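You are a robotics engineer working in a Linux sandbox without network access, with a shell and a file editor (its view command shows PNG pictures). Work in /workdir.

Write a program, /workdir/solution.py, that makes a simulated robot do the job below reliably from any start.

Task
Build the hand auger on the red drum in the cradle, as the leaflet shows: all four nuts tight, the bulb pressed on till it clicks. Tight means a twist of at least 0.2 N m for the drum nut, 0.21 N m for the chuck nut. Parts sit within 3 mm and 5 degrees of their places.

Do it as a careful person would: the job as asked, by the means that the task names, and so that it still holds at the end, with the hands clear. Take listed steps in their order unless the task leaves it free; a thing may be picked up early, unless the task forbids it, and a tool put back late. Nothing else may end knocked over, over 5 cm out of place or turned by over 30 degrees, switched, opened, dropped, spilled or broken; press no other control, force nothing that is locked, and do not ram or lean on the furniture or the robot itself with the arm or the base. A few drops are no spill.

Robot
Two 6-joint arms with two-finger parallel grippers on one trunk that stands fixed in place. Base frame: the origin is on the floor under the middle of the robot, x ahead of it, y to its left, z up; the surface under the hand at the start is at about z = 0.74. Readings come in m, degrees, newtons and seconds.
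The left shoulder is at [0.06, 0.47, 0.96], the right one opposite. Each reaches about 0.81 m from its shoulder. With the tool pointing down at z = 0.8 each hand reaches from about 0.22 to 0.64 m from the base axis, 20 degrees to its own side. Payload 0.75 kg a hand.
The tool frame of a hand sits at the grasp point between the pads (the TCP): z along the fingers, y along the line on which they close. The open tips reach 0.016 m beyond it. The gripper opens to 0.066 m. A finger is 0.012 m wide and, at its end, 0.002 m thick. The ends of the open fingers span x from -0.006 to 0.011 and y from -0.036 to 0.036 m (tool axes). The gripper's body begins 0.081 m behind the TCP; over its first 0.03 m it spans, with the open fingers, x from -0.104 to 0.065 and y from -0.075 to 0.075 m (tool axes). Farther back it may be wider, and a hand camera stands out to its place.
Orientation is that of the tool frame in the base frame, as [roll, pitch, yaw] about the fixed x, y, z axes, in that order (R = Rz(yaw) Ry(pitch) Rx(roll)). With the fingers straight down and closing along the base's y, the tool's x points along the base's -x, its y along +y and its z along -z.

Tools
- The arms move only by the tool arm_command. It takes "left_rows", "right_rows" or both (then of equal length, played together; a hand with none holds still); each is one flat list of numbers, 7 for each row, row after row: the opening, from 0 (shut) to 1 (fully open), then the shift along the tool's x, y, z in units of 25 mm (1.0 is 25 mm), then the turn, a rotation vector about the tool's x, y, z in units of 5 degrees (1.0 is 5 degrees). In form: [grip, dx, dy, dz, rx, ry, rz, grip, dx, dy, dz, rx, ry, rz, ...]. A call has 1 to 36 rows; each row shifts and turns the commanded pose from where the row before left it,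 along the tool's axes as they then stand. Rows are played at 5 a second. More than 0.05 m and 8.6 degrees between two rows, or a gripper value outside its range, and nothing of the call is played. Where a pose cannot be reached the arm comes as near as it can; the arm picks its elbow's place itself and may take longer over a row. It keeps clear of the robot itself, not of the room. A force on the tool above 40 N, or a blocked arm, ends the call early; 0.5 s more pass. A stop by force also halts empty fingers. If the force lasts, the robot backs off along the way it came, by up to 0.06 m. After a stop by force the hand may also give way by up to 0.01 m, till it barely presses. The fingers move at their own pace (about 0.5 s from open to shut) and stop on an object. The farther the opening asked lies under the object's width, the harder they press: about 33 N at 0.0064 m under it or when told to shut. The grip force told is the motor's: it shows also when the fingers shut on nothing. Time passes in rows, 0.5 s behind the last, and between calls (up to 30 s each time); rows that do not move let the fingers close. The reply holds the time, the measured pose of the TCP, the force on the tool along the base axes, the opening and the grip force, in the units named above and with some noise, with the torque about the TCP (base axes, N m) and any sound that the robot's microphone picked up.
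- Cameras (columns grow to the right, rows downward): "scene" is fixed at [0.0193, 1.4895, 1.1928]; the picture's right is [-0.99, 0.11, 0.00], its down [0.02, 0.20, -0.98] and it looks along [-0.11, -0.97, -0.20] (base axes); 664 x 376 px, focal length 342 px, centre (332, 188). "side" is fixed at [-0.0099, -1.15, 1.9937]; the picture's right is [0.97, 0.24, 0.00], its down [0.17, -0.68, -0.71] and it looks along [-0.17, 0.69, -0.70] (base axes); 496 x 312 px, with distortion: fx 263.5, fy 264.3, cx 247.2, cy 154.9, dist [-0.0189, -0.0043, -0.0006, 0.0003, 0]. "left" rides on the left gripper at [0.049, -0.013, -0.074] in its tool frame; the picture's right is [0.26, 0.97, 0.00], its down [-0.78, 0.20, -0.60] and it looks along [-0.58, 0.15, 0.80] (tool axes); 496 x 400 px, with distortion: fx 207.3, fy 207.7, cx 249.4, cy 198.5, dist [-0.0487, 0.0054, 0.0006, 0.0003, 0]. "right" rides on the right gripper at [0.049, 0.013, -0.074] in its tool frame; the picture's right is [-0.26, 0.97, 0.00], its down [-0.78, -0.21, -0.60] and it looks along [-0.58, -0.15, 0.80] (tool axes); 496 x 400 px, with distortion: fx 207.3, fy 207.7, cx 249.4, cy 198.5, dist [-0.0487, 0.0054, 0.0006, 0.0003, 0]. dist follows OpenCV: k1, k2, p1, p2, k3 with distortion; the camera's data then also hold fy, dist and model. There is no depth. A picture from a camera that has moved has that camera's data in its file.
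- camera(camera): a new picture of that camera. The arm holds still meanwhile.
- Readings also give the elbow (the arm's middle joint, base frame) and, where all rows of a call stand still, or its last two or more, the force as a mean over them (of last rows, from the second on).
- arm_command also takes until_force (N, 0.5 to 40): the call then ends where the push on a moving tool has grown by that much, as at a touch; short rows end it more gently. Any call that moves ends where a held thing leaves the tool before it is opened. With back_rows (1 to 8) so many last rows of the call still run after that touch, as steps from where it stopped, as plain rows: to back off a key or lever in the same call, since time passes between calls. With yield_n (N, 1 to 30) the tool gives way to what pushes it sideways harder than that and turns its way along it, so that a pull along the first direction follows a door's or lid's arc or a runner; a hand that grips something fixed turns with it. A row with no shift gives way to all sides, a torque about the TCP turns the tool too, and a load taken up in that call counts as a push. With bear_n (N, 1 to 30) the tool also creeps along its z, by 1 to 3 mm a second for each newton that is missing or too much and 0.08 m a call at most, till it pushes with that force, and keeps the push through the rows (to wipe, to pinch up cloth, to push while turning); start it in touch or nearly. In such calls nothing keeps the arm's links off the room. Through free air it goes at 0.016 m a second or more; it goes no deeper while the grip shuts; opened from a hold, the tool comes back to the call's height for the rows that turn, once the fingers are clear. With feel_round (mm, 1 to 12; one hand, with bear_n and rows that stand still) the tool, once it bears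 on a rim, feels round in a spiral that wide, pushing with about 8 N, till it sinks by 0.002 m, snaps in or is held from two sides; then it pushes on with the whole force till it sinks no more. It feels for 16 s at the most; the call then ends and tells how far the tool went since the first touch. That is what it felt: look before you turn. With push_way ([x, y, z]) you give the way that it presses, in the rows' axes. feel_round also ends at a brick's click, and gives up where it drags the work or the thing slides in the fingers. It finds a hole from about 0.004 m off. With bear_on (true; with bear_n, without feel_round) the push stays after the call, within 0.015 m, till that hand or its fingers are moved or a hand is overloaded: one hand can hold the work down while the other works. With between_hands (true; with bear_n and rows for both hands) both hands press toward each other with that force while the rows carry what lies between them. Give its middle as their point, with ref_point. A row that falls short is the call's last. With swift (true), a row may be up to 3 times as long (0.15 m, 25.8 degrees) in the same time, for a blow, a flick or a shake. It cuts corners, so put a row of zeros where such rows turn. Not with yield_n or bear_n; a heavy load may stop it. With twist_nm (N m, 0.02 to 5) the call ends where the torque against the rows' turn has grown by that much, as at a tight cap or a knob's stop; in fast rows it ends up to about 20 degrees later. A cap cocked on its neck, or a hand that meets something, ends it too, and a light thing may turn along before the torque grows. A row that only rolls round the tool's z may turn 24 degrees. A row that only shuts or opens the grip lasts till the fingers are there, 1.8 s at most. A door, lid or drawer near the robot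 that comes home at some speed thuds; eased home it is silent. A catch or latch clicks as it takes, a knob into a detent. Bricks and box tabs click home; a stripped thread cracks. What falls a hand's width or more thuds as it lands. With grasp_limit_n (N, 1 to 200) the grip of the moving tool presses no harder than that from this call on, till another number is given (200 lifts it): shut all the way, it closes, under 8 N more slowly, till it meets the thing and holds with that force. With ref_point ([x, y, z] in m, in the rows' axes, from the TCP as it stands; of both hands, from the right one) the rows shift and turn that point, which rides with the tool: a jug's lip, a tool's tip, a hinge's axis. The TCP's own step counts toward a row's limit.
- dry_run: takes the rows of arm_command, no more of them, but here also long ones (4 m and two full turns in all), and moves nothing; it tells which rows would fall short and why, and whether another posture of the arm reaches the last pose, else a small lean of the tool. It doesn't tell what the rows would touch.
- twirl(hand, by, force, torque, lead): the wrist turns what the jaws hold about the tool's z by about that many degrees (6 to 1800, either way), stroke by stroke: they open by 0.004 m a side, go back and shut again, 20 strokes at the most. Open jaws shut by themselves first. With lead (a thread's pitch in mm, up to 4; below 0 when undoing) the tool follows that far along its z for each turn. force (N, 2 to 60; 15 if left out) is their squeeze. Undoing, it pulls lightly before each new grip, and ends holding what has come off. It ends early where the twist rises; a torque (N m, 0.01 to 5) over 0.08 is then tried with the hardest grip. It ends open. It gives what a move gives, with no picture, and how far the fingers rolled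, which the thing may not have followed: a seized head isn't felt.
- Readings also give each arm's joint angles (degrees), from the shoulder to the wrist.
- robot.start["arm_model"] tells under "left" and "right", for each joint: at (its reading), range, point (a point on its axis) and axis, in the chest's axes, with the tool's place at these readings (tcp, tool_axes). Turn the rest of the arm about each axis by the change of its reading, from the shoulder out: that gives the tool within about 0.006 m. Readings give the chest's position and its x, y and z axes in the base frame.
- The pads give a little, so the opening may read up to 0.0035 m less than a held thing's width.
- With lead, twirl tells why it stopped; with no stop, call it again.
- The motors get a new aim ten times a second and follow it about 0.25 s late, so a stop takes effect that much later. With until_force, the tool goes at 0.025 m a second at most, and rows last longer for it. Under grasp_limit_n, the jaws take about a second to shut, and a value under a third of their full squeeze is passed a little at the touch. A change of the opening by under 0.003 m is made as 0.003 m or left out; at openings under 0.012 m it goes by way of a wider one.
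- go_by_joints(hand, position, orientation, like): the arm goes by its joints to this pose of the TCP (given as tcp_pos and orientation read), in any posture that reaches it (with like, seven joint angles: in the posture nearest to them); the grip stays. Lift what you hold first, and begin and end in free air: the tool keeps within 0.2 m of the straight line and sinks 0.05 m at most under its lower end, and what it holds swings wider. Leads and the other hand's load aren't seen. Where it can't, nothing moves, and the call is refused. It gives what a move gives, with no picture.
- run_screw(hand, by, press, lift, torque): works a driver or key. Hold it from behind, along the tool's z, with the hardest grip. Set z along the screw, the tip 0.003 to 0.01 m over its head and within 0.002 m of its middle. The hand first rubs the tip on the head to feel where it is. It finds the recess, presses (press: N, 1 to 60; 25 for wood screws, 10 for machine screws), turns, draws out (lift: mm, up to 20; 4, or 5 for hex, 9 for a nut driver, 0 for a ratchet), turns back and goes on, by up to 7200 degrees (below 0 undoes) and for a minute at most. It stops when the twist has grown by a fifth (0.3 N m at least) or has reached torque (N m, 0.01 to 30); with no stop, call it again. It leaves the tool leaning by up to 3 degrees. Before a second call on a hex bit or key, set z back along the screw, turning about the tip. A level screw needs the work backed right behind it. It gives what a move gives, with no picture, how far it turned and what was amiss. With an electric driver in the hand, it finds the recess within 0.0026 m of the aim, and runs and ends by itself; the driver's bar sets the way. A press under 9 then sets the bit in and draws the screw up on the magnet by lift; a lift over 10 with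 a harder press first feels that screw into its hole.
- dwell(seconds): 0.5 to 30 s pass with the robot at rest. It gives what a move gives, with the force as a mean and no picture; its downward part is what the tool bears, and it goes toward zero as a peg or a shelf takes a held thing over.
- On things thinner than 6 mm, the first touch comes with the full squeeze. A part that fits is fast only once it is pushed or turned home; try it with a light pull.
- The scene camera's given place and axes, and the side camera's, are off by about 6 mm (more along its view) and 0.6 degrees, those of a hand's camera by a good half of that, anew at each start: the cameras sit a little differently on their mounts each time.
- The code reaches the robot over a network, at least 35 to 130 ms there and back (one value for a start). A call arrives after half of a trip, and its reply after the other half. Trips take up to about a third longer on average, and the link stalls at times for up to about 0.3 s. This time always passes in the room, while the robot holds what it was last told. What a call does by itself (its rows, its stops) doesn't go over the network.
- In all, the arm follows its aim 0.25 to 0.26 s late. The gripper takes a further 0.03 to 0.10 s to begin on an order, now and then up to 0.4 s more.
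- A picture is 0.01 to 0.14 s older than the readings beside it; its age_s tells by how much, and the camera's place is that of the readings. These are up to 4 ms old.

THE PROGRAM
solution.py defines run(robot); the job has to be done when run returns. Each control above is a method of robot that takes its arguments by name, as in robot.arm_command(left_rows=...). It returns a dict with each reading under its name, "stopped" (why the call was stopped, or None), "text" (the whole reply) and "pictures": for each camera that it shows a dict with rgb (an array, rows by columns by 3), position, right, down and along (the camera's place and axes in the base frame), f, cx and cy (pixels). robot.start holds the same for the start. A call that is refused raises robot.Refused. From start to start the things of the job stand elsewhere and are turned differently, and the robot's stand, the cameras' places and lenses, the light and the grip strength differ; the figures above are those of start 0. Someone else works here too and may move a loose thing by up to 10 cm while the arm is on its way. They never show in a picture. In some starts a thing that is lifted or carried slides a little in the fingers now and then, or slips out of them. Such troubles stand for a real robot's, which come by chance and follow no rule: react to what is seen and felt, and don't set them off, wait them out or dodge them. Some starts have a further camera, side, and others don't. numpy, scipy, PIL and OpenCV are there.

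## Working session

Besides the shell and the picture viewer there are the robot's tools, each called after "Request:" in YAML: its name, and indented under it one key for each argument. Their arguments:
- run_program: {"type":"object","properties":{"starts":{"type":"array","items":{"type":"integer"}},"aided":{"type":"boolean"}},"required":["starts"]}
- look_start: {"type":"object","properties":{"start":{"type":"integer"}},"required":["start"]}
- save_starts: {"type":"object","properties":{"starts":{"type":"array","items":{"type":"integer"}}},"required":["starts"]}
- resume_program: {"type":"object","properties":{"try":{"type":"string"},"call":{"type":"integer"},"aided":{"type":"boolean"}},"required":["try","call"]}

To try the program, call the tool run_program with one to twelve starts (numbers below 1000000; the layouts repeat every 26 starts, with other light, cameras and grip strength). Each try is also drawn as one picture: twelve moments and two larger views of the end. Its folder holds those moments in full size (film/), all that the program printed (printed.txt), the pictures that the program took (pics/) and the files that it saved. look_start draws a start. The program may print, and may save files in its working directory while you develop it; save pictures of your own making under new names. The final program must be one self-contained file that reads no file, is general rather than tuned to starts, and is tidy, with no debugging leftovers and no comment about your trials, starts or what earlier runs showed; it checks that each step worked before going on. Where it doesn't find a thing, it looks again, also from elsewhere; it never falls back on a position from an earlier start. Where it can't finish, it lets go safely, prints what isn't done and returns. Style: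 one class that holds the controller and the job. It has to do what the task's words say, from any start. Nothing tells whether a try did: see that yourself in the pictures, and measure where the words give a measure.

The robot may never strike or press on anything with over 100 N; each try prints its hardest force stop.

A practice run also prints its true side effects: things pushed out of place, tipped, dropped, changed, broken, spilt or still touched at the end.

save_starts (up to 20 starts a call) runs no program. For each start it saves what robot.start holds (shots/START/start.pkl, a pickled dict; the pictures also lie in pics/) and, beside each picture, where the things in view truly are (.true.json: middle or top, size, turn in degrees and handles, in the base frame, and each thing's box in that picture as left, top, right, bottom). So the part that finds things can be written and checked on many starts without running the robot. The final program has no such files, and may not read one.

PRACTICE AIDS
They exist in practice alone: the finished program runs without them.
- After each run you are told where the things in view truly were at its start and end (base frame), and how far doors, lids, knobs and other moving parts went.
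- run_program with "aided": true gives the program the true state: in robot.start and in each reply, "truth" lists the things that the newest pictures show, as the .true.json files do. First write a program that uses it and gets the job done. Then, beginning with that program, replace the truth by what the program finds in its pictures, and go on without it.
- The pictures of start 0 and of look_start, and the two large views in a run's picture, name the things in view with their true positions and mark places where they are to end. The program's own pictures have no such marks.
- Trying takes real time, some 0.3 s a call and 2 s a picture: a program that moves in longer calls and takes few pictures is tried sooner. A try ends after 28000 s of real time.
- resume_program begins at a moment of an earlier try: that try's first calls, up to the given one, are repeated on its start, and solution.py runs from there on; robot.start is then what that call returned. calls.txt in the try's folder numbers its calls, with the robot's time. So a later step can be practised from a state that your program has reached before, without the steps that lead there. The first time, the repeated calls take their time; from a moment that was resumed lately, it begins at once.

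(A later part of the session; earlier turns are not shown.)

```bash
cd /workdir; ls; ls dev; wc -l dev/*.py solution.py; cat dev/mk.sh; cat dev/e15.py; cat dev/harness.py
```

```text
dev
old
pics
runs
shots
solution.py
start0
tmp
__pycache__
base.py
dbg.py
e1.py
e10.py
e11.py
e12.py
e13.py
e14.py
e15.py
e2.py
e3.py
e4.py
e5.py
e6.py
e7.py
e8.py
e9.py
full.py
geo.py
hand.py
harness.py
harness_old.py
job_0.py
job_1.py
job_2.py
job_3.py
job_4.py
job_5.py
kin.py
lib.py
mk.sh
scan.py
shapefit.py
shapes.py
sight.py
space.py
t1.py
    74 dev/base.py
    34 dev/dbg.py
    27 dev/e1.py
    17 dev/e10.py
    18 dev/e11.py
     8 dev/e12.py
    26 dev/e13.py
    54 dev/e14.py
     2 dev/e15.py
    18 dev/e2.py
    16 dev/e3.py
    15 dev/e4.py
    20 dev/e5.py
    29 dev/e6.py
     9 dev/e7.py
    21 dev/e8.py
    20 dev/e9.py
  2063 dev/full.py
   310 dev/geo.py
    94 dev/hand.py
   123 dev/harness.py
   211 dev/harness_old.py
   329 dev/job_0.py
   239 dev/job_1.py
   254 dev/job_2.py
   173 dev/job_3.py
   105 dev/job_4.py
    73 dev/job_5.py
    75 dev/kin.py
   890 dev/lib.py
   223 dev/scan.py
    45 dev/shapefit.py
   124 dev/shapes.py
    29 dev/sight.py
    35 dev/space.py
    59 dev/t1.py
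  2188 solution.py
  8050 total
#!/bin/sh
cd /workdir/dev
cat geo.py kin.py hand.py space.py shapes.py sight.py scan.py > lib.py
cat lib.py job_*.py > full.py
if [ -n "$1" ]; then cat full.py harness.py $1 > ../solution.py; fi
def begin(robot): return Dev(robot)
def main(j): j.run()
import os; os.environ["OMP_NUM_THREADS"]=os.environ["OPENBLAS_NUM_THREADS"]="1"

import pickle, time, sys, os, json, glob, traceback
np.set_printoptions(precision=2, suppress=True, linewidth=170)
KINDS = {k.name: k for k in (DRUM, COIL, COVER, RING, GRIP, COLLET, NUT, CHUCK, BULB)}
NAMES = {'auger drum': DRUM, 'cable coil': COIL, 'drum cover': COVER, 'thrust ring': RING, 'pistol grip': GRIP, 'cable collet': COLLET,
         'drum nut': NUT, 'chuck nut': CHUCK, 'auger bulb': BULB}
def notes(j): return [l for l in j.reply['text'].split('\n') if l and not l.startswith(('left_', 'right_', 'chest', 'clock', 'left joints', 'right joints', 'taken', 'stopped', 'stops so'))]
class Spy:
    def __init__(s, robot, calls=0):
        s.robot = robot; s.start = robot.start; s.Refused = robot.Refused; s.calls = calls; s.log = []; s.truth = robot.start.get('truth'); s.tag = ''
    def __getattr__(s, name):
        def call(**kw):
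            r = getattr(s.robot, name)(**kw); s.calls += 1
            if r.get('truth') is not None and name == 'camera': s.truth = r['truth']
            s.log.append(dict(n=s.calls, name=name, kw=kw, tag=s.tag, r={k: v for k, v in r.items() if k not in ('pictures',)}))
            if r.get('stopped'): print(f'  [{s.calls}] stopped:', r['stopped'][:100], flush=True)
            elif name != 'camera' and 'short' in r.get('text', ''): print(f'  [{s.calls}] short:', [l[:150] for l in r['text'].split('\n') if 'short' in l], flush=True)
            for l in r.get('text', '').split('\n'):
                if 'sound' in l or 'heard' in l: print(f'  [{s.calls}]', l[:150], flush=True)
            return r
        return call
def mm(v): return (np.asarray(v) * 1000).round(1)
def r2(v): return np.round(v, 2)
def union(truths):
    out = []
    for T in truths:
        for t in T or []:
            if not any(o['name'] == t['name'] and np.allclose(o['centre'], t['centre'], atol=.004) for o in out): out.append(t)
    return out
def mid(k, p): return carry(p, UP * k.posts[:, 4].max() / 2)
def place_of(t):
    k = NAMES[t['name']]; c = np.array(t['centre']); p = np.r_[c[:2], t['foot_top_z'][0]]; yaw = t['yaw']
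    if k is DRUM: return pose([c[0] - .012, c[1], RIM])
    if k is COVER: yaw += 90; p -= polar(.012, yaw)
    if k is GRIP: p -= polar(.0475, yaw)
    if t['tilt'] > 60: R = max((turn('z', yaw) @ turn('x', s * t['tilt']) for s in (1, -1)), key=lambda R: R[:2, 2] @ ((-1, -1) if k is COLLET else (1, 1))); return pose(c - R[:, 2] * t['size'][2] / 2, R)
    return pose(p, turn('z', yaw))
class Dev(Job):
    count = 0
    def __init__(s, robot):
        s.t0 = time.time(); s.c0 = time.process_time(); super().__init__(Spy(robot))
    def look(s, arm):
        v = super().look(arm); v.n = s.robot.calls; v.tag = s.robot.tag; v.truth = s.robot.truth
        w = Bag(**vars(v)); w.rgb = v.rgb.astype(np.uint8); w.arm = arm.name; w.screens = None; w.tool = s.tool(arm); w.mount = arm.mount; w.offsets = arm.offsets
        w.things = [(t.kind.name, t.place.copy()) for t in s.things]; w.held = arm.held and (arm.held.kind.name, arm.held.grasp.copy())
        with open('views.pkl', 'ab') as f: pickle.dump(w, f)
        return v
    def say(s, *a): print(f'[{s.robot.calls} {s.reply["clock"]:.0f}s {time.time() - s.t0:.0f} {time.process_time() - s.c0:.0f}]', *a, flush=True)
    def dump(s): pickle.dump(s.robot.log, open('log.pkl', 'wb'))
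    def mark(s, name):
        d = {k: v for k, v in vars(s).items() if k not in ('robot', 'reply', 'clutter')}; d['clutter'] = np.clip(s.clutter * 2000, -100, 127).round().astype(np.int8)
        import zlib; open(f'state_{name}.pkl', 'wb').write(zlib.compress(pickle.dumps((s.robot.calls, d)), 1)); s.say('MARK', name); s.dump()
    @classmethod
    def resume(c, robot, path):
        import zlib; s = c.__new__(c); calls, d = pickle.loads(zlib.decompress(open(path, 'rb').read())); vars(s).update(d); s.clutter = s.clutter.astype(np.float32) / 2000
        s.robot = Spy(robot, calls); s.t0 = time.time(); s.c0 = time.process_time(); s.sense(robot.start); s.drum.kind = DRUM
        for t, st in zip(s.parts, STEPS):
            t.kind, t.step = st.kind, st
            if hasattr(t, 'hold'): t.hold = min(t.kind.holds, key=lambda w: abs(w.tools - t.hold.tools).sum())
        return s
    def thing(s, kind, k=0): return [t for t in s.parts if t.kind is kind][k]
    def near(s, kind, at, T=None):
        c = [t for t in T or s.robot.truth or [] if NAMES.get(t['name']) is kind]
        return min(c, key=lambda t: np.linalg.norm(np.array(t['centre']) - at)) if c else None
    def tru(s, kind, at):
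        t = s.near(kind, at); return t and (t['centre'], t['yaw'], t['tilt'])
    def err(s, thing, T=None):
        if thing.place is None: return 'NONE'
        t = s.near(thing.kind, thing.place[:3, 3], T); up = round(np.degrees(np.arccos(np.clip(thing.place[2, 2], -1, 1))))
        return (f'up{up} ' if up > 3 else '') + (f'e{mm(mid(thing.kind, thing.place) - mid(thing.kind, place_of(t))).round()}' + (f' tilt{t["tilt"]}' if t['tilt'] > 3 else '') if t else '')
    def persist(s, action, *things):
        name = f'{s.count:02d}{action.__name__}'; s.robot.tag = name; s.say('=====', name, *[t.kind.name for t in things])
        def noisy(*a):
            try: return action(*a)
            except (Trouble, s.robot.Refused) as e: s.say('TROUBLE', e, [f.name for f in traceback.extract_tb(e.__traceback__)][1:]); raise
        r = super().persist(noisy, *things); s.count += 1; s.mark(name[:2]); return r
    def steps(s): return super().steps()[s.count:getattr(s, 'upto', None)]
    def recover(s):
        e = sys.exc_info()[1]; s.say('recover', e or '', [a.held and a.held.kind.name for a in s.arms]); return super().recover()
    def find_drum(s, views):
        super().find_drum(views); s.say('drum', s.err(s.drum, union([v.truth for v in views])), s.drum.place is not None and (mm(s.drum.place[:3, 3]), r2(heading(s.drum.place[:3, 0]))), len(s.sightings))
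    def locate(s, views):
        r = super().locate(views); T = union([v.truth for v in views][::-1])
        s.say('locate', len(views), ' | '.join(f'{t.kind.name} {t.rating:.2f} {s.err(t, T)}' for t in s.parts if t.seat is None)); return r
    def find(s, thing):
        p = thing.place; super().find(thing); s.say('find', thing.kind.name, 'moved', p is not None and mm((thing.place - p)[:3, 3]).round(), r2(thing.rating), s.err(thing))
    def plan(s, thing, goal, *a):
        r = super().plan(thing, goal, *a); W = thing.place @ r.grasp
        s.say('plan', thing.kind.name, mm(thing.place[:3, 3]).round(), r.arm.name, 'cost', r2(r.cost), 'hold', [w is r.way for w in thing.kind.holds].index(True), 'tilt', round(np.degrees(np.arctan2(W[2, 0], W[2, 2])) % 360 - 180), 'az', round(wrap(heading(W[:3, 1]) - 90)), 'direct' if r.target is goal else ('via', mm(r.target.place[:3, 3]), r2(r.target.place[:3, 2]))); return r
    def confirm(s, thing, views, reach, least):
        p = thing.place[:3, 3]; f = refine(thing.kind, thing.place, views, reach); r = super().confirm(thing, views, reach, least); s.say('  confirm', r, mm(f.place[:3, 3] - p), r2(f.scores), s.err(thing)); return r
    def gauge_grasp(s, arm):
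        r = super().gauge_grasp(arm); f = arm.held.fit; W = s.tool(arm) @ arm.held.grasp
        s.say('  grasp', mm(r), r2(f.score), 'open', arm.opening, s.reply[arm.name + '_grip_force'], 'lean', np.degrees(W[:2, 2]).round(1), s.err(Bag(kind=arm.held.kind, place=W)), *(('yaw', round(heading(W[:3, 0])), (s.tru(arm.held.kind, W[:3, 3]) or [0, 0])[1]) if arm.held.kind.period else ())); return r
    def inspect(s, arm, witness=None, part=None):
        f = super().inspect(arm, witness, part); x = f.x
        s.say('  inspect', mm(x[:3]), x[3:6].round(1), 'cable', mm(x[6:8]), *(('part', mm(x[8:11]), x[11:14].round(1)) if arm.held else ()), *(('wit', mm(x[14:17])) if witness else ()), r2(f.scores), *(('seat', mm(part.seat[2, 3]), *([r2(heading(part.seat[:3, 0]))] if part.kind is GRIP else []), s.tru(part.kind, part.place[:3, 3])) if part else ())); return f
    def settle(s, arm, tool, point=PAD, *a, **k):
        r = super().settle(arm, tool, point, *a, **k); s.last_settle = mm(s.miss(arm, tool, point)[:3]); return r
    def lower(s, arm, goal, point, *a):
        r = super().lower(arm, goal, point, *a); s.say('  lower', s.last_settle if hasattr(s, 'last_settle') else '', '->', mm(s.miss(arm, goal, point)[:3]), 'foot z', mm((s.tool(arm) @ arm.held.grasp)[2, 3] - s.drum.place[2, 3]), 'F', s.reply[arm.name + '_force']); return r
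    def bring(s, arm, goal):
        r = super().bring(arm, goal); s.say('  bring az', round(heading(s.tool(arm)[:3, 1]) - 90), 'q', arm.q.round(), 'turned', round(heading(r[:3, 0]))); return r
    def wrench(s, arm, thing, path, push, rows, idle):
        r = super().wrench(arm, thing, path, push, rows, idle); s.say('  wrench', r2(r), 'idle', r2(idle[[0, -1]]), s.last_open); return r
    def twist(s, arm):
        s.last_open = arm.opening; return super().twist(arm)
    last_open = 0
    def bear(s, arm, tool, point, forces, give):
        r = super().bear(arm, tool, point, forces, give); s.say('  bear', r, mm(s.miss(arm, tool, point)[:3])); return r
    def plan_swing(s, thing):
        r = super().plan_swing(thing); s.say('  plan swing', r[0].name, 'from', r2(heading(thing.seat[:3, 0])), 'by', r2(r[2])); return r
    def plan_roll(s, thing):
        r = super().plan_roll(thing); s.say('  plan roll', r[0].name, r2(r[1:])); return r
    def plan_pinch(s, *a):
        r = super().plan_pinch(*a); s.say('  plan pinch', r2(r[0]), *((r[1].name, r[2], r[3][[0, -1]].round()) if len(r) > 1 else ())); return r
def run(robot):
    out = sys.stdout; sys.stdout = open('out.txt', 'w', buffering=1)
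    j = begin(robot)
    try: main(j)
    except Exception: traceback.print_exc(file=sys.stdout); print('CRASH', file=out)
    finally: j.dump(); j.say('end', 'MB', __import__('resource').getrusage(0).ru_maxrss // 1024); sys.stdout = out; print('steps done', j.count)
```

```bash
cd /workdir; sh dev/mk.sh e15.py; cp -r dev old/dev_h; python -c "import ast;ast.parse(open('solution.py').read())"
```

```text
(no output)
```

Request:
run_program:
  starts: [63,69,70,71,73,74,75,76,66,62]
  aided: true

```text
start 63: the program ran to its end; ended at 2110 s after 956 calls; force stops 0; side effects: none; picture: runs/050_start63/film.png
truly, at the start (base frame, m): cable coil middle [0.557, 0.374, 0.838], turned -92.0 degrees; drum cover middle [0.359, 0.418, 0.804], turned -60.0 degrees; thrust ring middle [0.616, 0.114, 0.744], turned 66.0 degrees; pistol grip middle [0.552, -0.105, 0.763], turned 88.0 degrees; cable collet middle [0.603, 0.21, 0.747], turned 106.0 degrees; drum nut middle [0.377, 0.153, 0.747], turned 179.0 degrees; drum nut middle [0.285, -0.121, 0.747], turned 164.0 degrees; drum nut middle [0.459, -0.041, 0.747], turned 156.0 degrees; chuck nut middle [0.299, 0.184, 0.758], turned 14.0 degrees; auger bulb middle [0.503, 0.05, 0.763], turned -28.0 degrees; auger parts board middle [0.35, -0.015, 0.749], turned -90.0 degrees; thick washer middle [0.357, -0.219, 0.758], turned -90.0 degrees; short sleeve middle [0.417, -0.219, 0.762], turned -90.0 degrees; thick washer middle [0.357, -0.273, 0.758], turned -90.0 degrees; auger drum middle [0.487, 0.2, 0.787], turned -90.0 degrees; short sleeve middle [0.417, -0.273, 0.762], turned -90.0 degrees
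truly, at the end (base frame, m): cable coil middle [0.475, 0.2, 0.882], turned -111.0 degrees; drum cover middle [0.469, 0.189, 0.866], turned 148.0 degrees; thrust ring middle [0.476, 0.2, 0.862], turned 140.0 degrees; pistol grip middle [0.46, 0.155, 0.889], turned -109.0 degrees; cable collet middle [0.475, 0.201, 0.937], turned 157.0 degrees; drum nut middle [0.436, 0.273, 0.814], turned -17.0 degrees; drum nut middle [0.431, 0.129, 0.814], turned -11.0 degrees; drum nut middle [0.558, 0.197, 0.814], turned 61.0 degrees; chuck nut middle [0.476, 0.2, 0.932], turned -146.0 degrees; auger bulb middle [0.475, 0.2, 0.993], turned -17.0 degrees; thumb nut middle [0.357, -0.381, 0.756], turned -90.0 degrees; long sleeve middle [0.417, -0.381, 0.766], turned -90.0 degrees; thumb nut middle [0.357, -0.327, 0.756], turned -90.0 degrees; long sleeve middle [0.417, -0.327, 0.766], turned -90.0 degrees; cooling fan middle [0.305, -0.65, 0.746], turned -90.0 degrees; thick washer middle [0.357, -0.273, 0.758], turned -90.0 degrees
steps done 20

start 69: the program ran to its end; ended at 1800 s after 779 calls; force stops 0; side effects: none; picture: runs/050_start69/film.png
truly, at the start (base frame, m): cable coil middle [0.606, 0.293, 0.838], turned 166.0 degrees; drum cover middle [0.403, 0.356, 0.804], turned 97.0 degrees; thrust ring middle [0.354, 0.179, 0.744], turned -28.0 degrees; pistol grip middle [0.635, -0.116, 0.763], turned 75.0 degrees; cable collet middle [0.521, -0.069, 0.747], turned -163.0 degrees; drum nut middle [0.354, 0.021, 0.747], turned 113.0 degrees; drum nut middle [0.523, -0.147, 0.747], turned -113.0 degrees; drum nut middle [0.379, 0.098, 0.747], turned -149.0 degrees; chuck nut middle [0.661, 0.121, 0.758], turned 61.0 degrees; auger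 bulb middle [0.365, -0.25, 0.763], turned -59.0 degrees; auger parts board middle [0.4, -0.115, 0.749], turned -90.0 degrees; auger drum middle [0.538, 0.1, 0.787], turned -90.0 degrees; thick washer middle [0.407, -0.319, 0.758], turned -90.0 degrees; thick washer middle [0.407, -0.373, 0.758], turned -90.0 degrees; sleeve board middle [0.435, -0.4, 0.751], turned -90.0 degrees
truly, at the end (base frame, m): cable coil middle [0.525, 0.1, 0.882], turned 146.0 degrees; drum cover middle [0.518, 0.111, 0.866], turned 28.0 degrees; thrust ring middle [0.524, 0.1, 0.862], turned -108.0 degrees; pistol grip middle [0.562, 0.071, 0.889], turned -38.0 degrees; cable collet middle [0.521, -0.069, 0.747], turned -163.0 degrees; drum nut middle [0.608, 0.097, 0.814], turned -48.0 degrees; drum nut middle [0.481, 0.029, 0.814], turned 150.0 degrees; drum nut middle [0.485, 0.172, 0.814], turned 28.0 degrees; chuck nut middle [0.42, 0.034, 0.758], turned 161.0 degrees; auger bulb middle [0.365, -0.25, 0.763], turned -59.0 degrees; thumb nut middle [0.407, -0.481, 0.756], turned -90.0 degrees; thumb nut middle [0.407, -0.427, 0.756], turned -90.0 degrees; thick washer middle [0.407, -0.373, 0.758], turned -90.0 degrees; long sleeve middle [0.467, -0.481, 0.766], turned -90.0 degrees; long sleeve middle [0.467, -0.427, 0.766], turned -90.0 degrees; sleeve board middle [0.435, -0.4, 0.751], turned -90.0 degrees
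truly, parts that move: light switch rocker turns from -7 (shut) to 7 (open) degrees: 7 at the start, 7 to 7 on the way, 7 at the end
steps done 13

start 70: the program ran to its end; ended at 3279 s after 1309 calls; force stops 2, the hardest at 48 N; side effects: none; picture: runs/050_start70/film.png
truly, at the start (base frame, m): cable coil middle [0.563, 0.362, 0.838], turned 3.0 degrees; drum cover middle [0.373, 0.396, 0.804], turned 12.0 degrees; thrust ring middle [0.339, 0.218, 0.744], turned 156.0 degrees; pistol grip middle [0.613, 0.206, 0.763], turned 93.0 degrees; cable collet middle [0.567, -0.027, 0.747], turned 127.0 degrees; drum nut middle [0.278, 0.06, 0.747], turned 45.0 degrees; drum nut middle [0.353, -0.194, 0.747], turned 109.0 degrees; drum nut middle [0.448, 0.0, 0.747], turned -61.0 degrees; chuck nut middle [0.519, 0.011, 0.758], turned 9.0 degrees; auger bulb middle [0.27, -0.088, 0.763], turned -152.0 degrees; auger parts board middle [0.35, -0.065, 0.749], turned -90.0 degrees; auger drum middle [0.488, 0.15, 0.787], turned -90.0 degrees; thick washer middle [0.357, -0.269, 0.758], turned -90.0 degrees; short sleeve middle [0.417, -0.269, 0.762], turned -90.0 degrees; thick washer middle [0.357, -0.323, 0.758], turned -90.0 degrees; short sleeve middle [0.417, -0.323, 0.762], turned -90.0 degrees
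truly, at the end (base frame, m): cable coil middle [0.474, 0.148, 0.882], turned -43.0 degrees; drum cover middle [0.466, 0.137, 0.866], turned 140.0 degrees; thrust ring middle [0.339, 0.218, 0.744], turned 156.0 degrees; pistol grip middle [0.613, 0.206, 0.763], turned 93.0 degrees; cable collet middle [0.567, -0.027, 0.747], turned 127.0 degrees; drum nut middle [0.434, 0.221, 0.817], turned 155.0 degrees; drum nut middle [0.558, 0.149, 0.814], turned 78.0 degrees; drum nut middle [0.434, 0.078, 0.814], turned -132.0 degrees; chuck nut middle [0.519, 0.011, 0.758], turned 9.0 degrees; auger bulb middle [0.27, -0.088, 0.763], turned -152.0 degrees; thumb nut middle [0.357, -0.431, 0.756], turned -90.0 degrees; long sleeve middle [0.417, -0.431, 0.766], turned -90.0 degrees; thumb nut middle [0.357, -0.377, 0.756], turned -90.0 degrees; long sleeve middle [0.417, -0.377, 0.766], turned -90.0 degrees; thick washer middle [0.357, -0.323, 0.758], turned -90.0 degrees; sleeve board middle [0.385, -0.35, 0.751], turned -90.0 degrees
steps done 9

start 71: the program ran to its end; ended at 1529 s after 661 calls; force stops 0; side effects: none; picture: runs/050_start71/film.png
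truly, at the start (base frame, m): cable coil middle [0.564, 0.251, 0.838], turned -78.0 degrees; drum cover middle [0.372, 0.22, 0.804], turned -2.0 degrees; thrust ring middle [0.523, 0.105, 0.744], turned -145.0 degrees; pistol grip middle [0.511, -0.195, 0.763], turned -121.0 degrees; cable collet middle [0.431, -0.26, 0.756], turned 2.0 degrees; drum nut middle [0.601, -0.134, 0.747], turned -137.0 degrees; drum nut middle [0.369, -0.009, 0.747], turned -123.0 degrees; drum nut middle [0.267, -0.29, 0.747], turned -23.0 degrees; chuck nut middle [0.617, -0.257, 0.758], turned -39.0 degrees; auger bulb middle [0.318, -0.359, 0.763], turned -72.0 degrees; auger drum middle [0.487, 0.0, 0.787], turned -90.0 degrees; auger parts board middle [0.372, -0.208, 0.749], turned -84.0 degrees; thick washer middle [0.357, -0.419, 0.758], turned -90.0 degrees; short sleeve middle [0.417, -0.419, 0.762], turned -90.0 degrees; thick washer middle [0.357, -0.473, 0.758], turned -90.0 degrees
truly, at the end (base frame, m): cable coil middle [0.476, -0.001, 0.882], turned -117.0 degrees; drum cover middle [0.469, -0.01, 0.866], turned 149.0 degrees; thrust ring middle [0.475, 0.001, 0.862], turned -77.0 degrees; pistol grip middle [0.458, -0.044, 0.889], turned -111.0 degrees; cable collet middle [0.431, -0.26, 0.756], turned 2.0 degrees; drum nut middle [0.433, -0.071, 0.814], turned -160.0 degrees; drum nut middle [0.558, -0.001, 0.814], turned 100.0 degrees; drum nut middle [0.434, 0.073, 0.814], turned 46.0 degrees; chuck nut middle [0.617, -0.257, 0.758], turned -39.0 degrees; auger bulb middle [0.318, -0.359, 0.763], turned -72.0 degrees; thick washer middle [0.357, -0.473, 0.758], turned -90.0 degrees; thick washer middle [0.357, -0.419, 0.758], turned -90.0 degrees; thumb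 nut middle [0.357, -0.527, 0.756], turned -90.0 degrees; short sleeve middle [0.417, -0.473, 0.762], turned -90.0 degrees; long sleeve middle [0.417, -0.527, 0.766], turned -90.0 degrees; short sleeve middle [0.417, -0.419, 0.762], turned -90.0 degrees
steps done 14

start 73: the program ran to its end; ended at 2562 s after 1182 calls; force stops 0; side effects: none; picture: runs/050_start73/film.png
truly, at the start (base frame, m): cable coil middle [0.578, 0.294, 0.838], turned -97.0 degrees; drum cover middle [0.359, 0.271, 0.804], turned -96.0 degrees; thrust ring middle [0.553, 0.154, 0.744], turned -106.0 degrees; pistol grip middle [0.616, -0.114, 0.763], turned -157.0 degrees; cable collet middle [0.493, -0.239, 0.747], turned 17.0 degrees; drum nut middle [0.503, -0.132, 0.747], turned -151.0 degrees; drum nut middle [0.379, 0.039, 0.747], turned 24.0 degrees; drum nut middle [0.366, -0.025, 0.747], turned 68.0 degrees; chuck nut middle [0.335, -0.303, 0.758], turned 49.0 degrees; auger bulb middle [0.31, -0.117, 0.763], turned -45.0 degrees; auger parts board middle [0.4, -0.165, 0.749], turned -90.0 degrees; auger drum middle [0.537, 0.05, 0.787], turned -90.0 degrees; thick washer middle [0.407, -0.369, 0.758], turned -90.0 degrees; short sleeve middle [0.467, -0.369, 0.762], turned -90.0 degrees; thick washer middle [0.407, -0.423, 0.758], turned -90.0 degrees; short sleeve middle [0.467, -0.423, 0.762], turned -90.0 degrees
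truly, at the end (base frame, m): cable coil middle [0.524, 0.049, 0.882], turned -103.0 degrees; drum cover middle [0.518, 0.061, 0.866], turned 28.0 degrees; thrust ring middle [0.525, 0.05, 0.862], turned -62.0 degrees; pistol grip middle [0.504, 0.007, 0.889], turned -115.0 degrees; drum nut middle [0.608, 0.047, 0.814], turned -6.0 degrees; chuck nut middle [0.524, 0.05, 0.932], turned -116.0 degrees; auger bulb middle [0.711, -0.013, 0.75], turned 171.0 degrees; thumb nut middle [0.407, -0.477, 0.756], turned -90.0 degrees; thick washer middle [0.407, -0.423, 0.758], turned -90.0 degrees; thumb nut middle [0.407, -0.531, 0.756], turned -90.0 degrees; thick washer middle [0.407, -0.369, 0.758], turned -90.0 degrees; long sleeve middle [0.467, -0.477, 0.766], turned -90.0 degrees; sleeve board middle [0.435, -0.45, 0.751], turned -90.0 degrees; long sleeve middle [0.467, -0.531, 0.766], turned -90.0 degrees; short sleeve middle [0.467, -0.423, 0.762], turned -90.0 degrees; short sleeve middle [0.467, -0.369, 0.762], turned -90.0 degrees
steps done 18

start 74: the program ran to its end; ended at 2264 s after 1071 calls; force stops 0; side effects: none; picture: runs/050_start74/film.png
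truly, at the start (base frame, m): cable coil middle [0.614, 0.335, 0.838], turned -120.0 degrees; drum cover middle [0.398, 0.361, 0.804], turned -146.0 degrees; thrust ring middle [0.512, -0.019, 0.744], turned 78.0 degrees; pistol grip middle [0.621, -0.141, 0.763], turned 96.0 degrees; cable collet middle [0.393, 0.195, 0.747], turned 98.0 degrees; drum nut middle [0.362, 0.066, 0.747], turned -171.0 degrees; drum nut middle [0.424, -0.197, 0.747], turned -46.0 degrees; drum nut middle [0.362, -0.199, 0.747], turned 101.0 degrees; chuck nut middle [0.55, -0.131, 0.758], turned -73.0 degrees; auger bulb middle [0.323, -0.082, 0.763], turned 93.0 degrees; auger parts board middle [0.4, -0.065, 0.749], turned -90.0 degrees; thick washer middle [0.407, -0.269, 0.758], turned -90.0 degrees; short sleeve middle [0.467, -0.269, 0.762], turned -90.0 degrees; thick washer middle [0.407, -0.323, 0.758], turned -90.0 degrees; short sleeve middle [0.467, -0.323, 0.762], turned -90.0 degrees; sleeve board middle [0.435, -0.35, 0.751], turned -90.0 degrees
truly, at the end (base frame, m): cable coil middle [0.525, 0.148, 0.882], turned -145.0 degrees; drum cover middle [0.519, 0.16, 0.866], turned 28.0 degrees; thrust ring middle [0.525, 0.149, 0.862], turned 22.0 degrees; pistol grip middle [0.509, 0.104, 0.889], turned -109.0 degrees; drum nut middle [0.608, 0.147, 0.814], turned 11.0 degrees; drum nut middle [0.481, 0.079, 0.814], turned 90.0 degrees; drum nut middle [0.486, 0.223, 0.814], turned 22.0 degrees; chuck nut middle [0.525, 0.149, 0.932], turned 133.0 degrees; auger bulb middle [0.525, 0.148, 0.993], turned -175.0 degrees; thumb nut middle [0.407, -0.431, 0.756], turned -90.0 degrees; thumb nut middle [0.407, -0.377, 0.756], turned -90.0 degrees; long sleeve middle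 [0.467, -0.431, 0.766], turned -90.0 degrees; long sleeve middle [0.467, -0.377, 0.766], turned -90.0 degrees; thick washer middle [0.407, -0.323, 0.758], turned -90.0 degrees; sleeve board middle [0.435, -0.35, 0.751], turned -90.0 degrees; short sleeve middle [0.467, -0.323, 0.762], turned -90.0 degrees
steps done 20

start 75: the program ran to its end; ended at 2052 s after 966 calls; force stops 0; side effects: none; picture: runs/050_start75/film.png
truly, at the start (base frame, m): cable coil middle [0.563, 0.284, 0.838], turned 126.0 degrees; drum cover middle [0.373, 0.236, 0.804], turned -1.0 degrees; thrust ring middle [0.607, -0.166, 0.744], turned 14.0 degrees; pistol grip middle [0.54, -0.282, 0.763], turned 67.0 degrees; cable collet middle [0.364, 0.051, 0.747], turned 100.0 degrees; drum nut middle [0.536, -0.112, 0.747], turned -82.0 degrees; drum nut middle [0.464, -0.173, 0.747], turned -71.0 degrees; drum nut middle [0.406, -0.286, 0.747], turned -151.0 degrees; chuck nut middle [0.35, 0.108, 0.758], turned -9.0 degrees; auger bulb middle [0.325, 0.006, 0.763], turned -81.0 degrees; auger parts board middle [0.35, -0.165, 0.749], turned -90.0 degrees; auger drum middle [0.488, 0.05, 0.787], turned -90.0 degrees; thick washer middle [0.357, -0.369, 0.758], turned -90.0 degrees; short sleeve middle [0.417, -0.369, 0.762], turned -90.0 degrees
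truly, at the end (base frame, m): cable coil middle [0.475, 0.049, 0.882], turned 114.0 degrees; drum cover middle [0.469, 0.039, 0.866], turned 148.0 degrees; thrust ring middle [0.476, 0.05, 0.862], turned 102.0 degrees; pistol grip middle [0.458, 0.006, 0.889], turned -112.0 degrees; drum nut middle [0.558, 0.047, 0.814], turned -134.0 degrees; drum nut middle [0.431, -0.021, 0.814], turned 123.0 degrees; drum nut middle [0.436, 0.122, 0.814], turned -30.0 degrees; chuck nut middle [0.476, 0.05, 0.932], turned -154.0 degrees; auger bulb middle [0.475, 0.049, 0.993], turned -179.0 degrees; thumb nut middle [0.357, -0.477, 0.756], turned -90.0 degrees; thick washer middle [0.357, -0.423, 0.758], turned -90.0 degrees; thumb nut middle [0.357, -0.531, 0.756], turned -90.0 degrees; long sleeve middle [0.417, -0.477, 0.766], turned -90.0 degrees; long sleeve middle [0.417, -0.531, 0.766], turned -90.0 degrees; short sleeve middle [0.417, -0.423, 0.762], turned -90.0 degrees; thick washer middle [0.357, -0.369, 0.758], turned -90.0 degrees
steps done 20

start 76: the program ran to its end; ended at 2090 s after 1007 calls; force stops 1, the hardest at 40 N; side effects: none; picture: runs/050_start76/film.png
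truly, at the start (base frame, m): cable coil middle [0.554, 0.212, 0.838], turned 31.0 degrees; drum cover middle [0.343, 0.231, 0.804], turned 114.0 degrees; thrust ring middle [0.35, 0.061, 0.744], turned 50.0 degrees; pistol grip middle [0.482, -0.181, 0.763], turned 84.0 degrees; cable collet middle [0.461, -0.323, 0.747], turned 174.0 degrees; drum nut middle [0.359, -0.227, 0.756], turned 77.0 degrees; drum nut middle [0.345, -0.342, 0.747], turned -14.0 degrees; chuck nut middle [0.286, -0.04, 0.758], turned 92.0 degrees; auger bulb middle [0.365, -0.069, 0.763], turned 30.0 degrees; auger parts board middle [0.35, -0.215, 0.749], turned -90.0 degrees; auger drum middle [0.488, 0.0, 0.787], turned -90.0 degrees; short sleeve middle [0.417, -0.419, 0.762], turned -90.0 degrees; thick washer middle [0.357, -0.419, 0.758], turned -90.0 degrees; short sleeve middle [0.417, -0.473, 0.762], turned -90.0 degrees; thick washer middle [0.357, -0.473, 0.758], turned -90.0 degrees; sleeve board middle [0.385, -0.5, 0.751], turned -90.0 degrees
truly, at the end (base frame, m): cable coil middle [0.475, -0.001, 0.882], turned 19.0 degrees; drum cover middle [0.488, -0.001, 0.866], turned -92.0 degrees; thrust ring middle [0.475, 0.0, 0.862], turned -25.0 degrees; pistol grip middle [0.457, -0.045, 0.889], turned -113.0 degrees; drum nut middle [0.431, -0.071, 0.814], turned -108.0 degrees; drum nut middle [0.558, -0.003, 0.814], turned 79.0 degrees; drum nut middle [0.436, 0.072, 0.814], turned 71.0 degrees; chuck nut middle [0.475, -0.001, 0.932], turned 153.0 degrees; auger bulb middle [0.475, -0.001, 0.993], turned 131.0 degrees; thick washer middle [0.357, -0.473, 0.758], turned -90.0 degrees; thick washer middle [0.357, -0.419, 0.758], turned -90.0 degrees; thumb nut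 middle [0.357, -0.527, 0.756], turned -90.0 degrees; short sleeve middle [0.417, -0.473, 0.762], turned -90.0 degrees; long sleeve middle [0.417, -0.527, 0.766], turned -90.0 degrees; short sleeve middle [0.417, -0.419, 0.762], turned -90.0 degrees; sleeve board middle [0.385, -0.5, 0.751], turned -90.0 degrees
truly, parts that move: light switch rocker turns from -7 (shut) to 7 (open) degrees: 7 at the start, 7 to 7 on the way, 7 at the end
steps done 20

start 66: the program ran to its end; ended at 2177 s after 983 calls; force stops 0; side effects: none; picture: runs/050_start66/film.png
truly, at the start (base frame, m): cable coil middle [0.631, 0.38, 0.838], turned 25.0 degrees; drum cover middle [0.444, 0.43, 0.804], turned -176.0 degrees; thrust ring middle [0.613, 0.099, 0.744], turned -115.0 degrees; pistol grip middle [0.635, -0.046, 0.763], turned 145.0 degrees; cable collet middle [0.536, -0.158, 0.747], turned -86.0 degrees; drum nut middle [0.303, -0.022, 0.747], turned -73.0 degrees; drum nut middle [0.394, 0.055, 0.756], turned 43.0 degrees; drum nut middle [0.449, -0.159, 0.747], turned 97.0 degrees; chuck nut middle [0.391, 0.185, 0.758], turned -136.0 degrees; auger bulb middle [0.662, 0.242, 0.763], turned 157.0 degrees; auger parts board middle [0.425, -0.015, 0.749], turned -77.0 degrees; auger drum middle [0.537, 0.2, 0.787], turned -90.0 degrees; short sleeve middle [0.467, -0.219, 0.762], turned -90.0 degrees; short sleeve middle [0.467, -0.273, 0.762], turned -90.0 degrees; sleeve board middle [0.435, -0.3, 0.751], turned -90.0 degrees; thumb nut middle [0.407, -0.327, 0.756], turned -90.0 degrees
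truly, at the end (base frame, m): cable coil middle [0.524, 0.199, 0.882], turned 11.0 degrees; drum cover middle [0.537, 0.199, 0.866], turned -92.0 degrees; thrust ring middle [0.525, 0.199, 0.862], turned -131.0 degrees; pistol grip middle [0.509, 0.154, 0.889], turned -109.0 degrees; drum nut middle [0.481, 0.129, 0.814], turned -28.0 degrees; drum nut middle [0.486, 0.273, 0.814], turned 41.0 degrees; drum nut middle [0.608, 0.197, 0.814], turned -114.0 degrees; chuck nut middle [0.524, 0.199, 0.932], turned 73.0 degrees; auger bulb middle [0.524, 0.199, 0.993], turned -168.0 degrees; thumb nut middle [0.407, -0.381, 0.756], turned -90.0 degrees; long sleeve middle [0.467, -0.381, 0.766], turned -90.0 degrees; thumb nut middle [0.407, -0.327, 0.756], turned -90.0 degrees; long sleeve middle [0.467, -0.327, 0.766], turned -90.0 degrees; cooling fan middle [0.355, -0.65, 0.746], turned -90.0 degrees; thick washer middle [0.407, -0.273, 0.758], turned -90.0 degrees; sleeve board middle [0.435, -0.3, 0.751], turned -90.0 degrees
steps done 20

start 62: the program ran to its end; ended at 425 s after 207 calls; force stops 15, the hardest at 40 N; side effects: ha coil is still touched; picture: runs/050_start62/film.png
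truly, at the start (base frame, m): cable coil middle [0.579, 0.143, 0.838], turned 10.0 degrees; drum cover middle [0.363, 0.145, 0.804], turned 13.0 degrees; thrust ring middle [0.594, -0.119, 0.744], turned 150.0 degrees; pistol grip middle [0.565, -0.301, 0.763], turned -55.0 degrees; cable collet middle [0.299, -0.382, 0.748], turned -72.0 degrees; drum nut middle [0.279, -0.114, 0.747], turned 40.0 degrees; drum nut middle [0.465, -0.34, 0.747], turned 137.0 degrees; drum nut middle [0.317, -0.042, 0.747], turned -75.0 degrees; chuck nut middle [0.471, -0.281, 0.758], turned -134.0 degrees; auger bulb middle [0.356, -0.451, 0.763], turned -36.0 degrees; auger parts board middle [0.348, -0.3, 0.749], turned -76.0 degrees; auger drum middle [0.488, -0.1, 0.787], turned -90.0 degrees; thick washer middle [0.357, -0.519, 0.758], turned -90.0 degrees; short sleeve middle [0.417, -0.519, 0.762], turned -90.0 degrees; thick washer middle [0.357, -0.573, 0.758], turned -90.0 degrees; short sleeve middle [0.417, -0.573, 0.762], turned -90.0 degrees
truly, at the end (base frame, m): cable coil middle [0.425, -0.024, 0.904], turned -73.0 degrees; drum cover middle [0.33, 0.066, 0.804], turned 19.0 degrees; thrust ring middle [0.594, -0.119, 0.744], turned 150.0 degrees; pistol grip middle [0.565, -0.301, 0.763], turned -55.0 degrees; cable collet middle [0.299, -0.382, 0.748], turned -72.0 degrees; drum nut middle [0.279, -0.114, 0.747], turned 40.0 degrees; drum nut middle [0.465, -0.34, 0.747], turned 137.0 degrees; drum nut middle [0.317, -0.042, 0.747], turned -75.0 degrees; chuck nut middle [0.471, -0.281, 0.758], turned -134.0 degrees; auger bulb middle [0.356, -0.451, 0.763], turned -36.0 degrees; auger drum middle [0.487, -0.1, 0.787], turned -90.0 degrees; thick washer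 middle [0.357, -0.519, 0.758], turned -90.0 degrees; thick washer middle [0.357, -0.573, 0.758], turned -90.0 degrees; short sleeve middle [0.417, -0.519, 0.762], turned -90.0 degrees; short sleeve middle [0.417, -0.573, 0.762], turned -90.0 degrees; thumb nut middle [0.357, -0.627, 0.756], turned -90.0 degrees
truly, parts that move: light switch rocker turns from -7 (shut) to 7 (open) degrees: 7 at the start, 7 to 7 on the way, 7 at the end
steps done 2
```

```bash
cd /workdir; cat tmp/f.sh; echo; cut -c1-220 runs/050_start62/out.txt | tail -70
```

```text
#!/bin/sh
# f.sh RUN FROM TO
sed -n "/===== $2/,/MARK ${3:-$2}/p" /workdir/runs/$1/out.txt | sed -E 's/^\[([0-9]+) ([0-9]+)s [0-9]+ [0-9]+\]/\1 \2s/; s/ +/ /g; s/\[ /[/g; s/cable \[[^]]*\] //; s/np.float64//g' | grep -v "^ *File\|^ *~\|^ *\^" | cut -c1-${4:-200}

[0 0s 0 0] ===== 00prepare
[60 71s 67 5] drum e[ 6. -9.  0.] (array([ 482.2, -108.9,  803.1]), np.float64(-0.23)) 2
[77 110s 223 37] locate 12 coil 0.65 e[-1.  6. -7.] | cover 0.91 e[-3.  0.  1.] | nut 0.89 e[ 1.  1. -0.] | nut 0.88 e[ 0.  2. -1.] | nut 0.77 e[3. 4. 1.] | ring 0.69 e[2. 4. 0.] | grip 0.80 e[3. 5. 1.] | collet 0.67 e[ 
[108 211s 455 78] locate 12 coil 0.64 e[-2.  5. -3.] | cover 0.91 e[-2.  1.  4.] | nut 0.83 e[ 0.  1. -1.] | nut 0.78 e[ 2.  1. -1.] | nut 0.74 e[3. 4. 2.] | ring 0.67 e[ 2.  3. -0.] | grip 0.79 e[ 3.  4. -2.] | collet 0
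[108 211s 455 78] MARK 00
[108 211s 455 78] ===== 01gather
[108 211s 471 82] MARK 01
[108 211s 471 82] ===== 02seat_coil coil
[112 250s 492 83] find coil moved [-0.  0.  3.] 0.57 e[-3.  5. -0.]
[112 250s 493 84] plan coil [577. 148. 740.] left cost 2.41 hold 0 tilt 55 az 25 direct
[114 255s 497 84]   confirm True [-1.4 -1.   0. ] [0.77] e[-4.  4. -0.]
[116 257s 499 84]   confirm True [-1.3 -0.7 -0.5] [0.71 0.92] e[-5.  3. -1.]
[120 261s 503 84]   grasp 0.8 0.87 open 0.0055 33.3 lean [ 0.9 -1. ] e[-5.  4.  2.]
  [121] stopped: stopped in row 4 (left hand): the held thing left the tool; the commanded pose is now the measured o
[121 263s 505 84] TROUBLE the coil slipped out of the fingers ['seat_coil', 'present', 'bring', 'bring', 'travel', 'follow', 'drive', 'play']
[121 263s 505 84] recover  [None, None]
[149 297s 584 113] locate 12 coil 0.62 e[-2.  6. -3.] | cover 0.88 e[-0.  0.  0.] | nut 0.83 e[ 1.  1. -2.] | nut 0.83 e[ 1.  1. -1.] | nut 0.76 e[3. 3. 1.] | ring 0.68 e[ 2.  3. -1.] | grip 0.82 e[2. 4. 0.] | collet 0.6
[154 335s 601 114] find coil moved False 0.56 e[-3.  5.  1.]
[154 335s 603 115] plan coil [577. 149. 741.] left cost 2.41 hold 0 tilt 55 az 25 direct
[156 340s 607 115]   confirm True [-1.8 -1.4 -0.4] [0.79] e[-5.  4.  1.]
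[158 342s 608 115]   confirm True [ 0.3 -0.3 -1. ] [0.67 0.93] e[-5.  4. -0.]
[163 347s 613 115]   grasp 0.6 0.89 open 0.0055 33.1 lean [ 0.8 -0.9] e[-5.  4.  3.]
  [164] stopped: stopped in row 5 (left hand): the arm was blocked; the commanded pose is now the measured one
  [165] stopped: stopped in row 12 (left hand): the force on the tool passed its limit at 40 N (the readings are from
  [166] stopped: stopped in row 5 (left hand): the force on the tool passed its limit at 40 N (the readings are from 
  [167] stopped: stopped in row 9 (left hand): the arm was blocked; the commanded pose is now the measured one
[167 356s 621 115] TROUBLE the arm does not get where it should ['seat_coil', 'present', 'bring', 'bring', 'travel']
[167 356s 621 115] recover  ['coil', None]
[169 358s 624 115]   grasp 0.5 0.91 open 0.0055 32.9 lean [-1.2 -0.3] e[-8.  2.  5.] tilt4
[169 358s 624 115]   bring az 25 q [-47.  41.  63.  58.  65. -94.] turned 0
[173 365s 630 115]   lower [ 0.4 -0.5  0.9] -> [ -1.2   0.1 -10.4] foot z -60.3 F [2.3, -3.8, 1.0]
[181 380s 641 116] find coil moved [10.  7.  1.] 0.57 e[-3.  6.  0.]
[181 380s 642 117] plan coil [586. 154. 740.] left cost 2.41 hold 0 tilt 56 az 25 direct
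[183 385s 644 117]   confirm True [-1.3 -1.4 -0.2] [0.64] e[-4.  4.  0.]
[185 386s 646 117]   confirm True [-1.8 -0.7 -1. ] [0.7  0.94] e[-6.  3. -1.]
[190 392s 651 117]   grasp 0.8 0.91 open 0.0055 33.0 lean [-0. -1.] e[-5.  4.  1.]
  [191] stopped: stopped in row 5 (left hand): the arm was blocked; the commanded pose is now the measured one
  [192] stopped: stopped in row 25 (left hand): the force on the tool passed its limit at 40 N (the readings are from
  [193] stopped: stopped in row 5 (left hand): the force on the tool passed its limit at 40 N (the readings are from 
  [194] stopped: stopped in row 9 (left hand): the force on the tool passed its limit at 40 N (the readings are from 
[194 403s 661 117] TROUBLE the arm does not get where it should ['seat_coil', 'present', 'bring', 'bring', 'travel']
Stopped: the arm does not get where it should. Not done: lay the coil in; move hemmed-in parts; put the cover on; run drum nut 1 down; run drum nut 2 down; run drum nut 3 down; tighten drum nut 1; tighten drum nut 2; tig
[194 403s 661 117] recover  ['coil', None]
  [196] stopped: stopped in row 4 (left hand): the force on the tool passed its limit at 40 N (the readings are from 
  [197] stopped: stopped in row 7 (left hand): the arm was blocked; the commanded pose is now the measured one
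  [198] stopped: stopped in row 4 (left hand): the force on the tool passed its limit at 40 N (the readings are from 
  [199] stopped: stopped in row 5 (left hand): the force on the tool passed its limit at 40 N (the readings are from 
  [200] stopped: stopped in row 6 (left hand): the force on the tool passed its limit at 40 N (the readings are from 
  [201] stopped: stopped in row 7 (left hand): the arm was blocked; the commanded pose is now the measured one
  [202] stopped: stopped in row 8 (left hand): the force on the tool passed its limit at 40 N (the readings are from 
  [203] stopped: stopped in row 10 (left hand): the force on the tool passed its limit at 40 N (the readings are from
The hands are not clear yet: the arm does not get where it should.
[203 418s 676 118] recover  ['coil', None]
  [204] stopped: stopped in row 4 (left hand): the force on the tool passed its limit at 40 N (the readings are from 
  [205] stopped: stopped in row 7 (left hand): the force on the tool passed its limit at 40 N (the readings are from 
  [206] stopped: stopped in row 5 (left hand): the force on the tool passed its limit at 40 N (the readings are from 
  [207] stopped: stopped in row 7 (left hand): the force on the tool passed its limit at 40 N (the readings are from 
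The hands are not clear yet: a place is out of reach.
[207 425s 684 118] end MB 434
```

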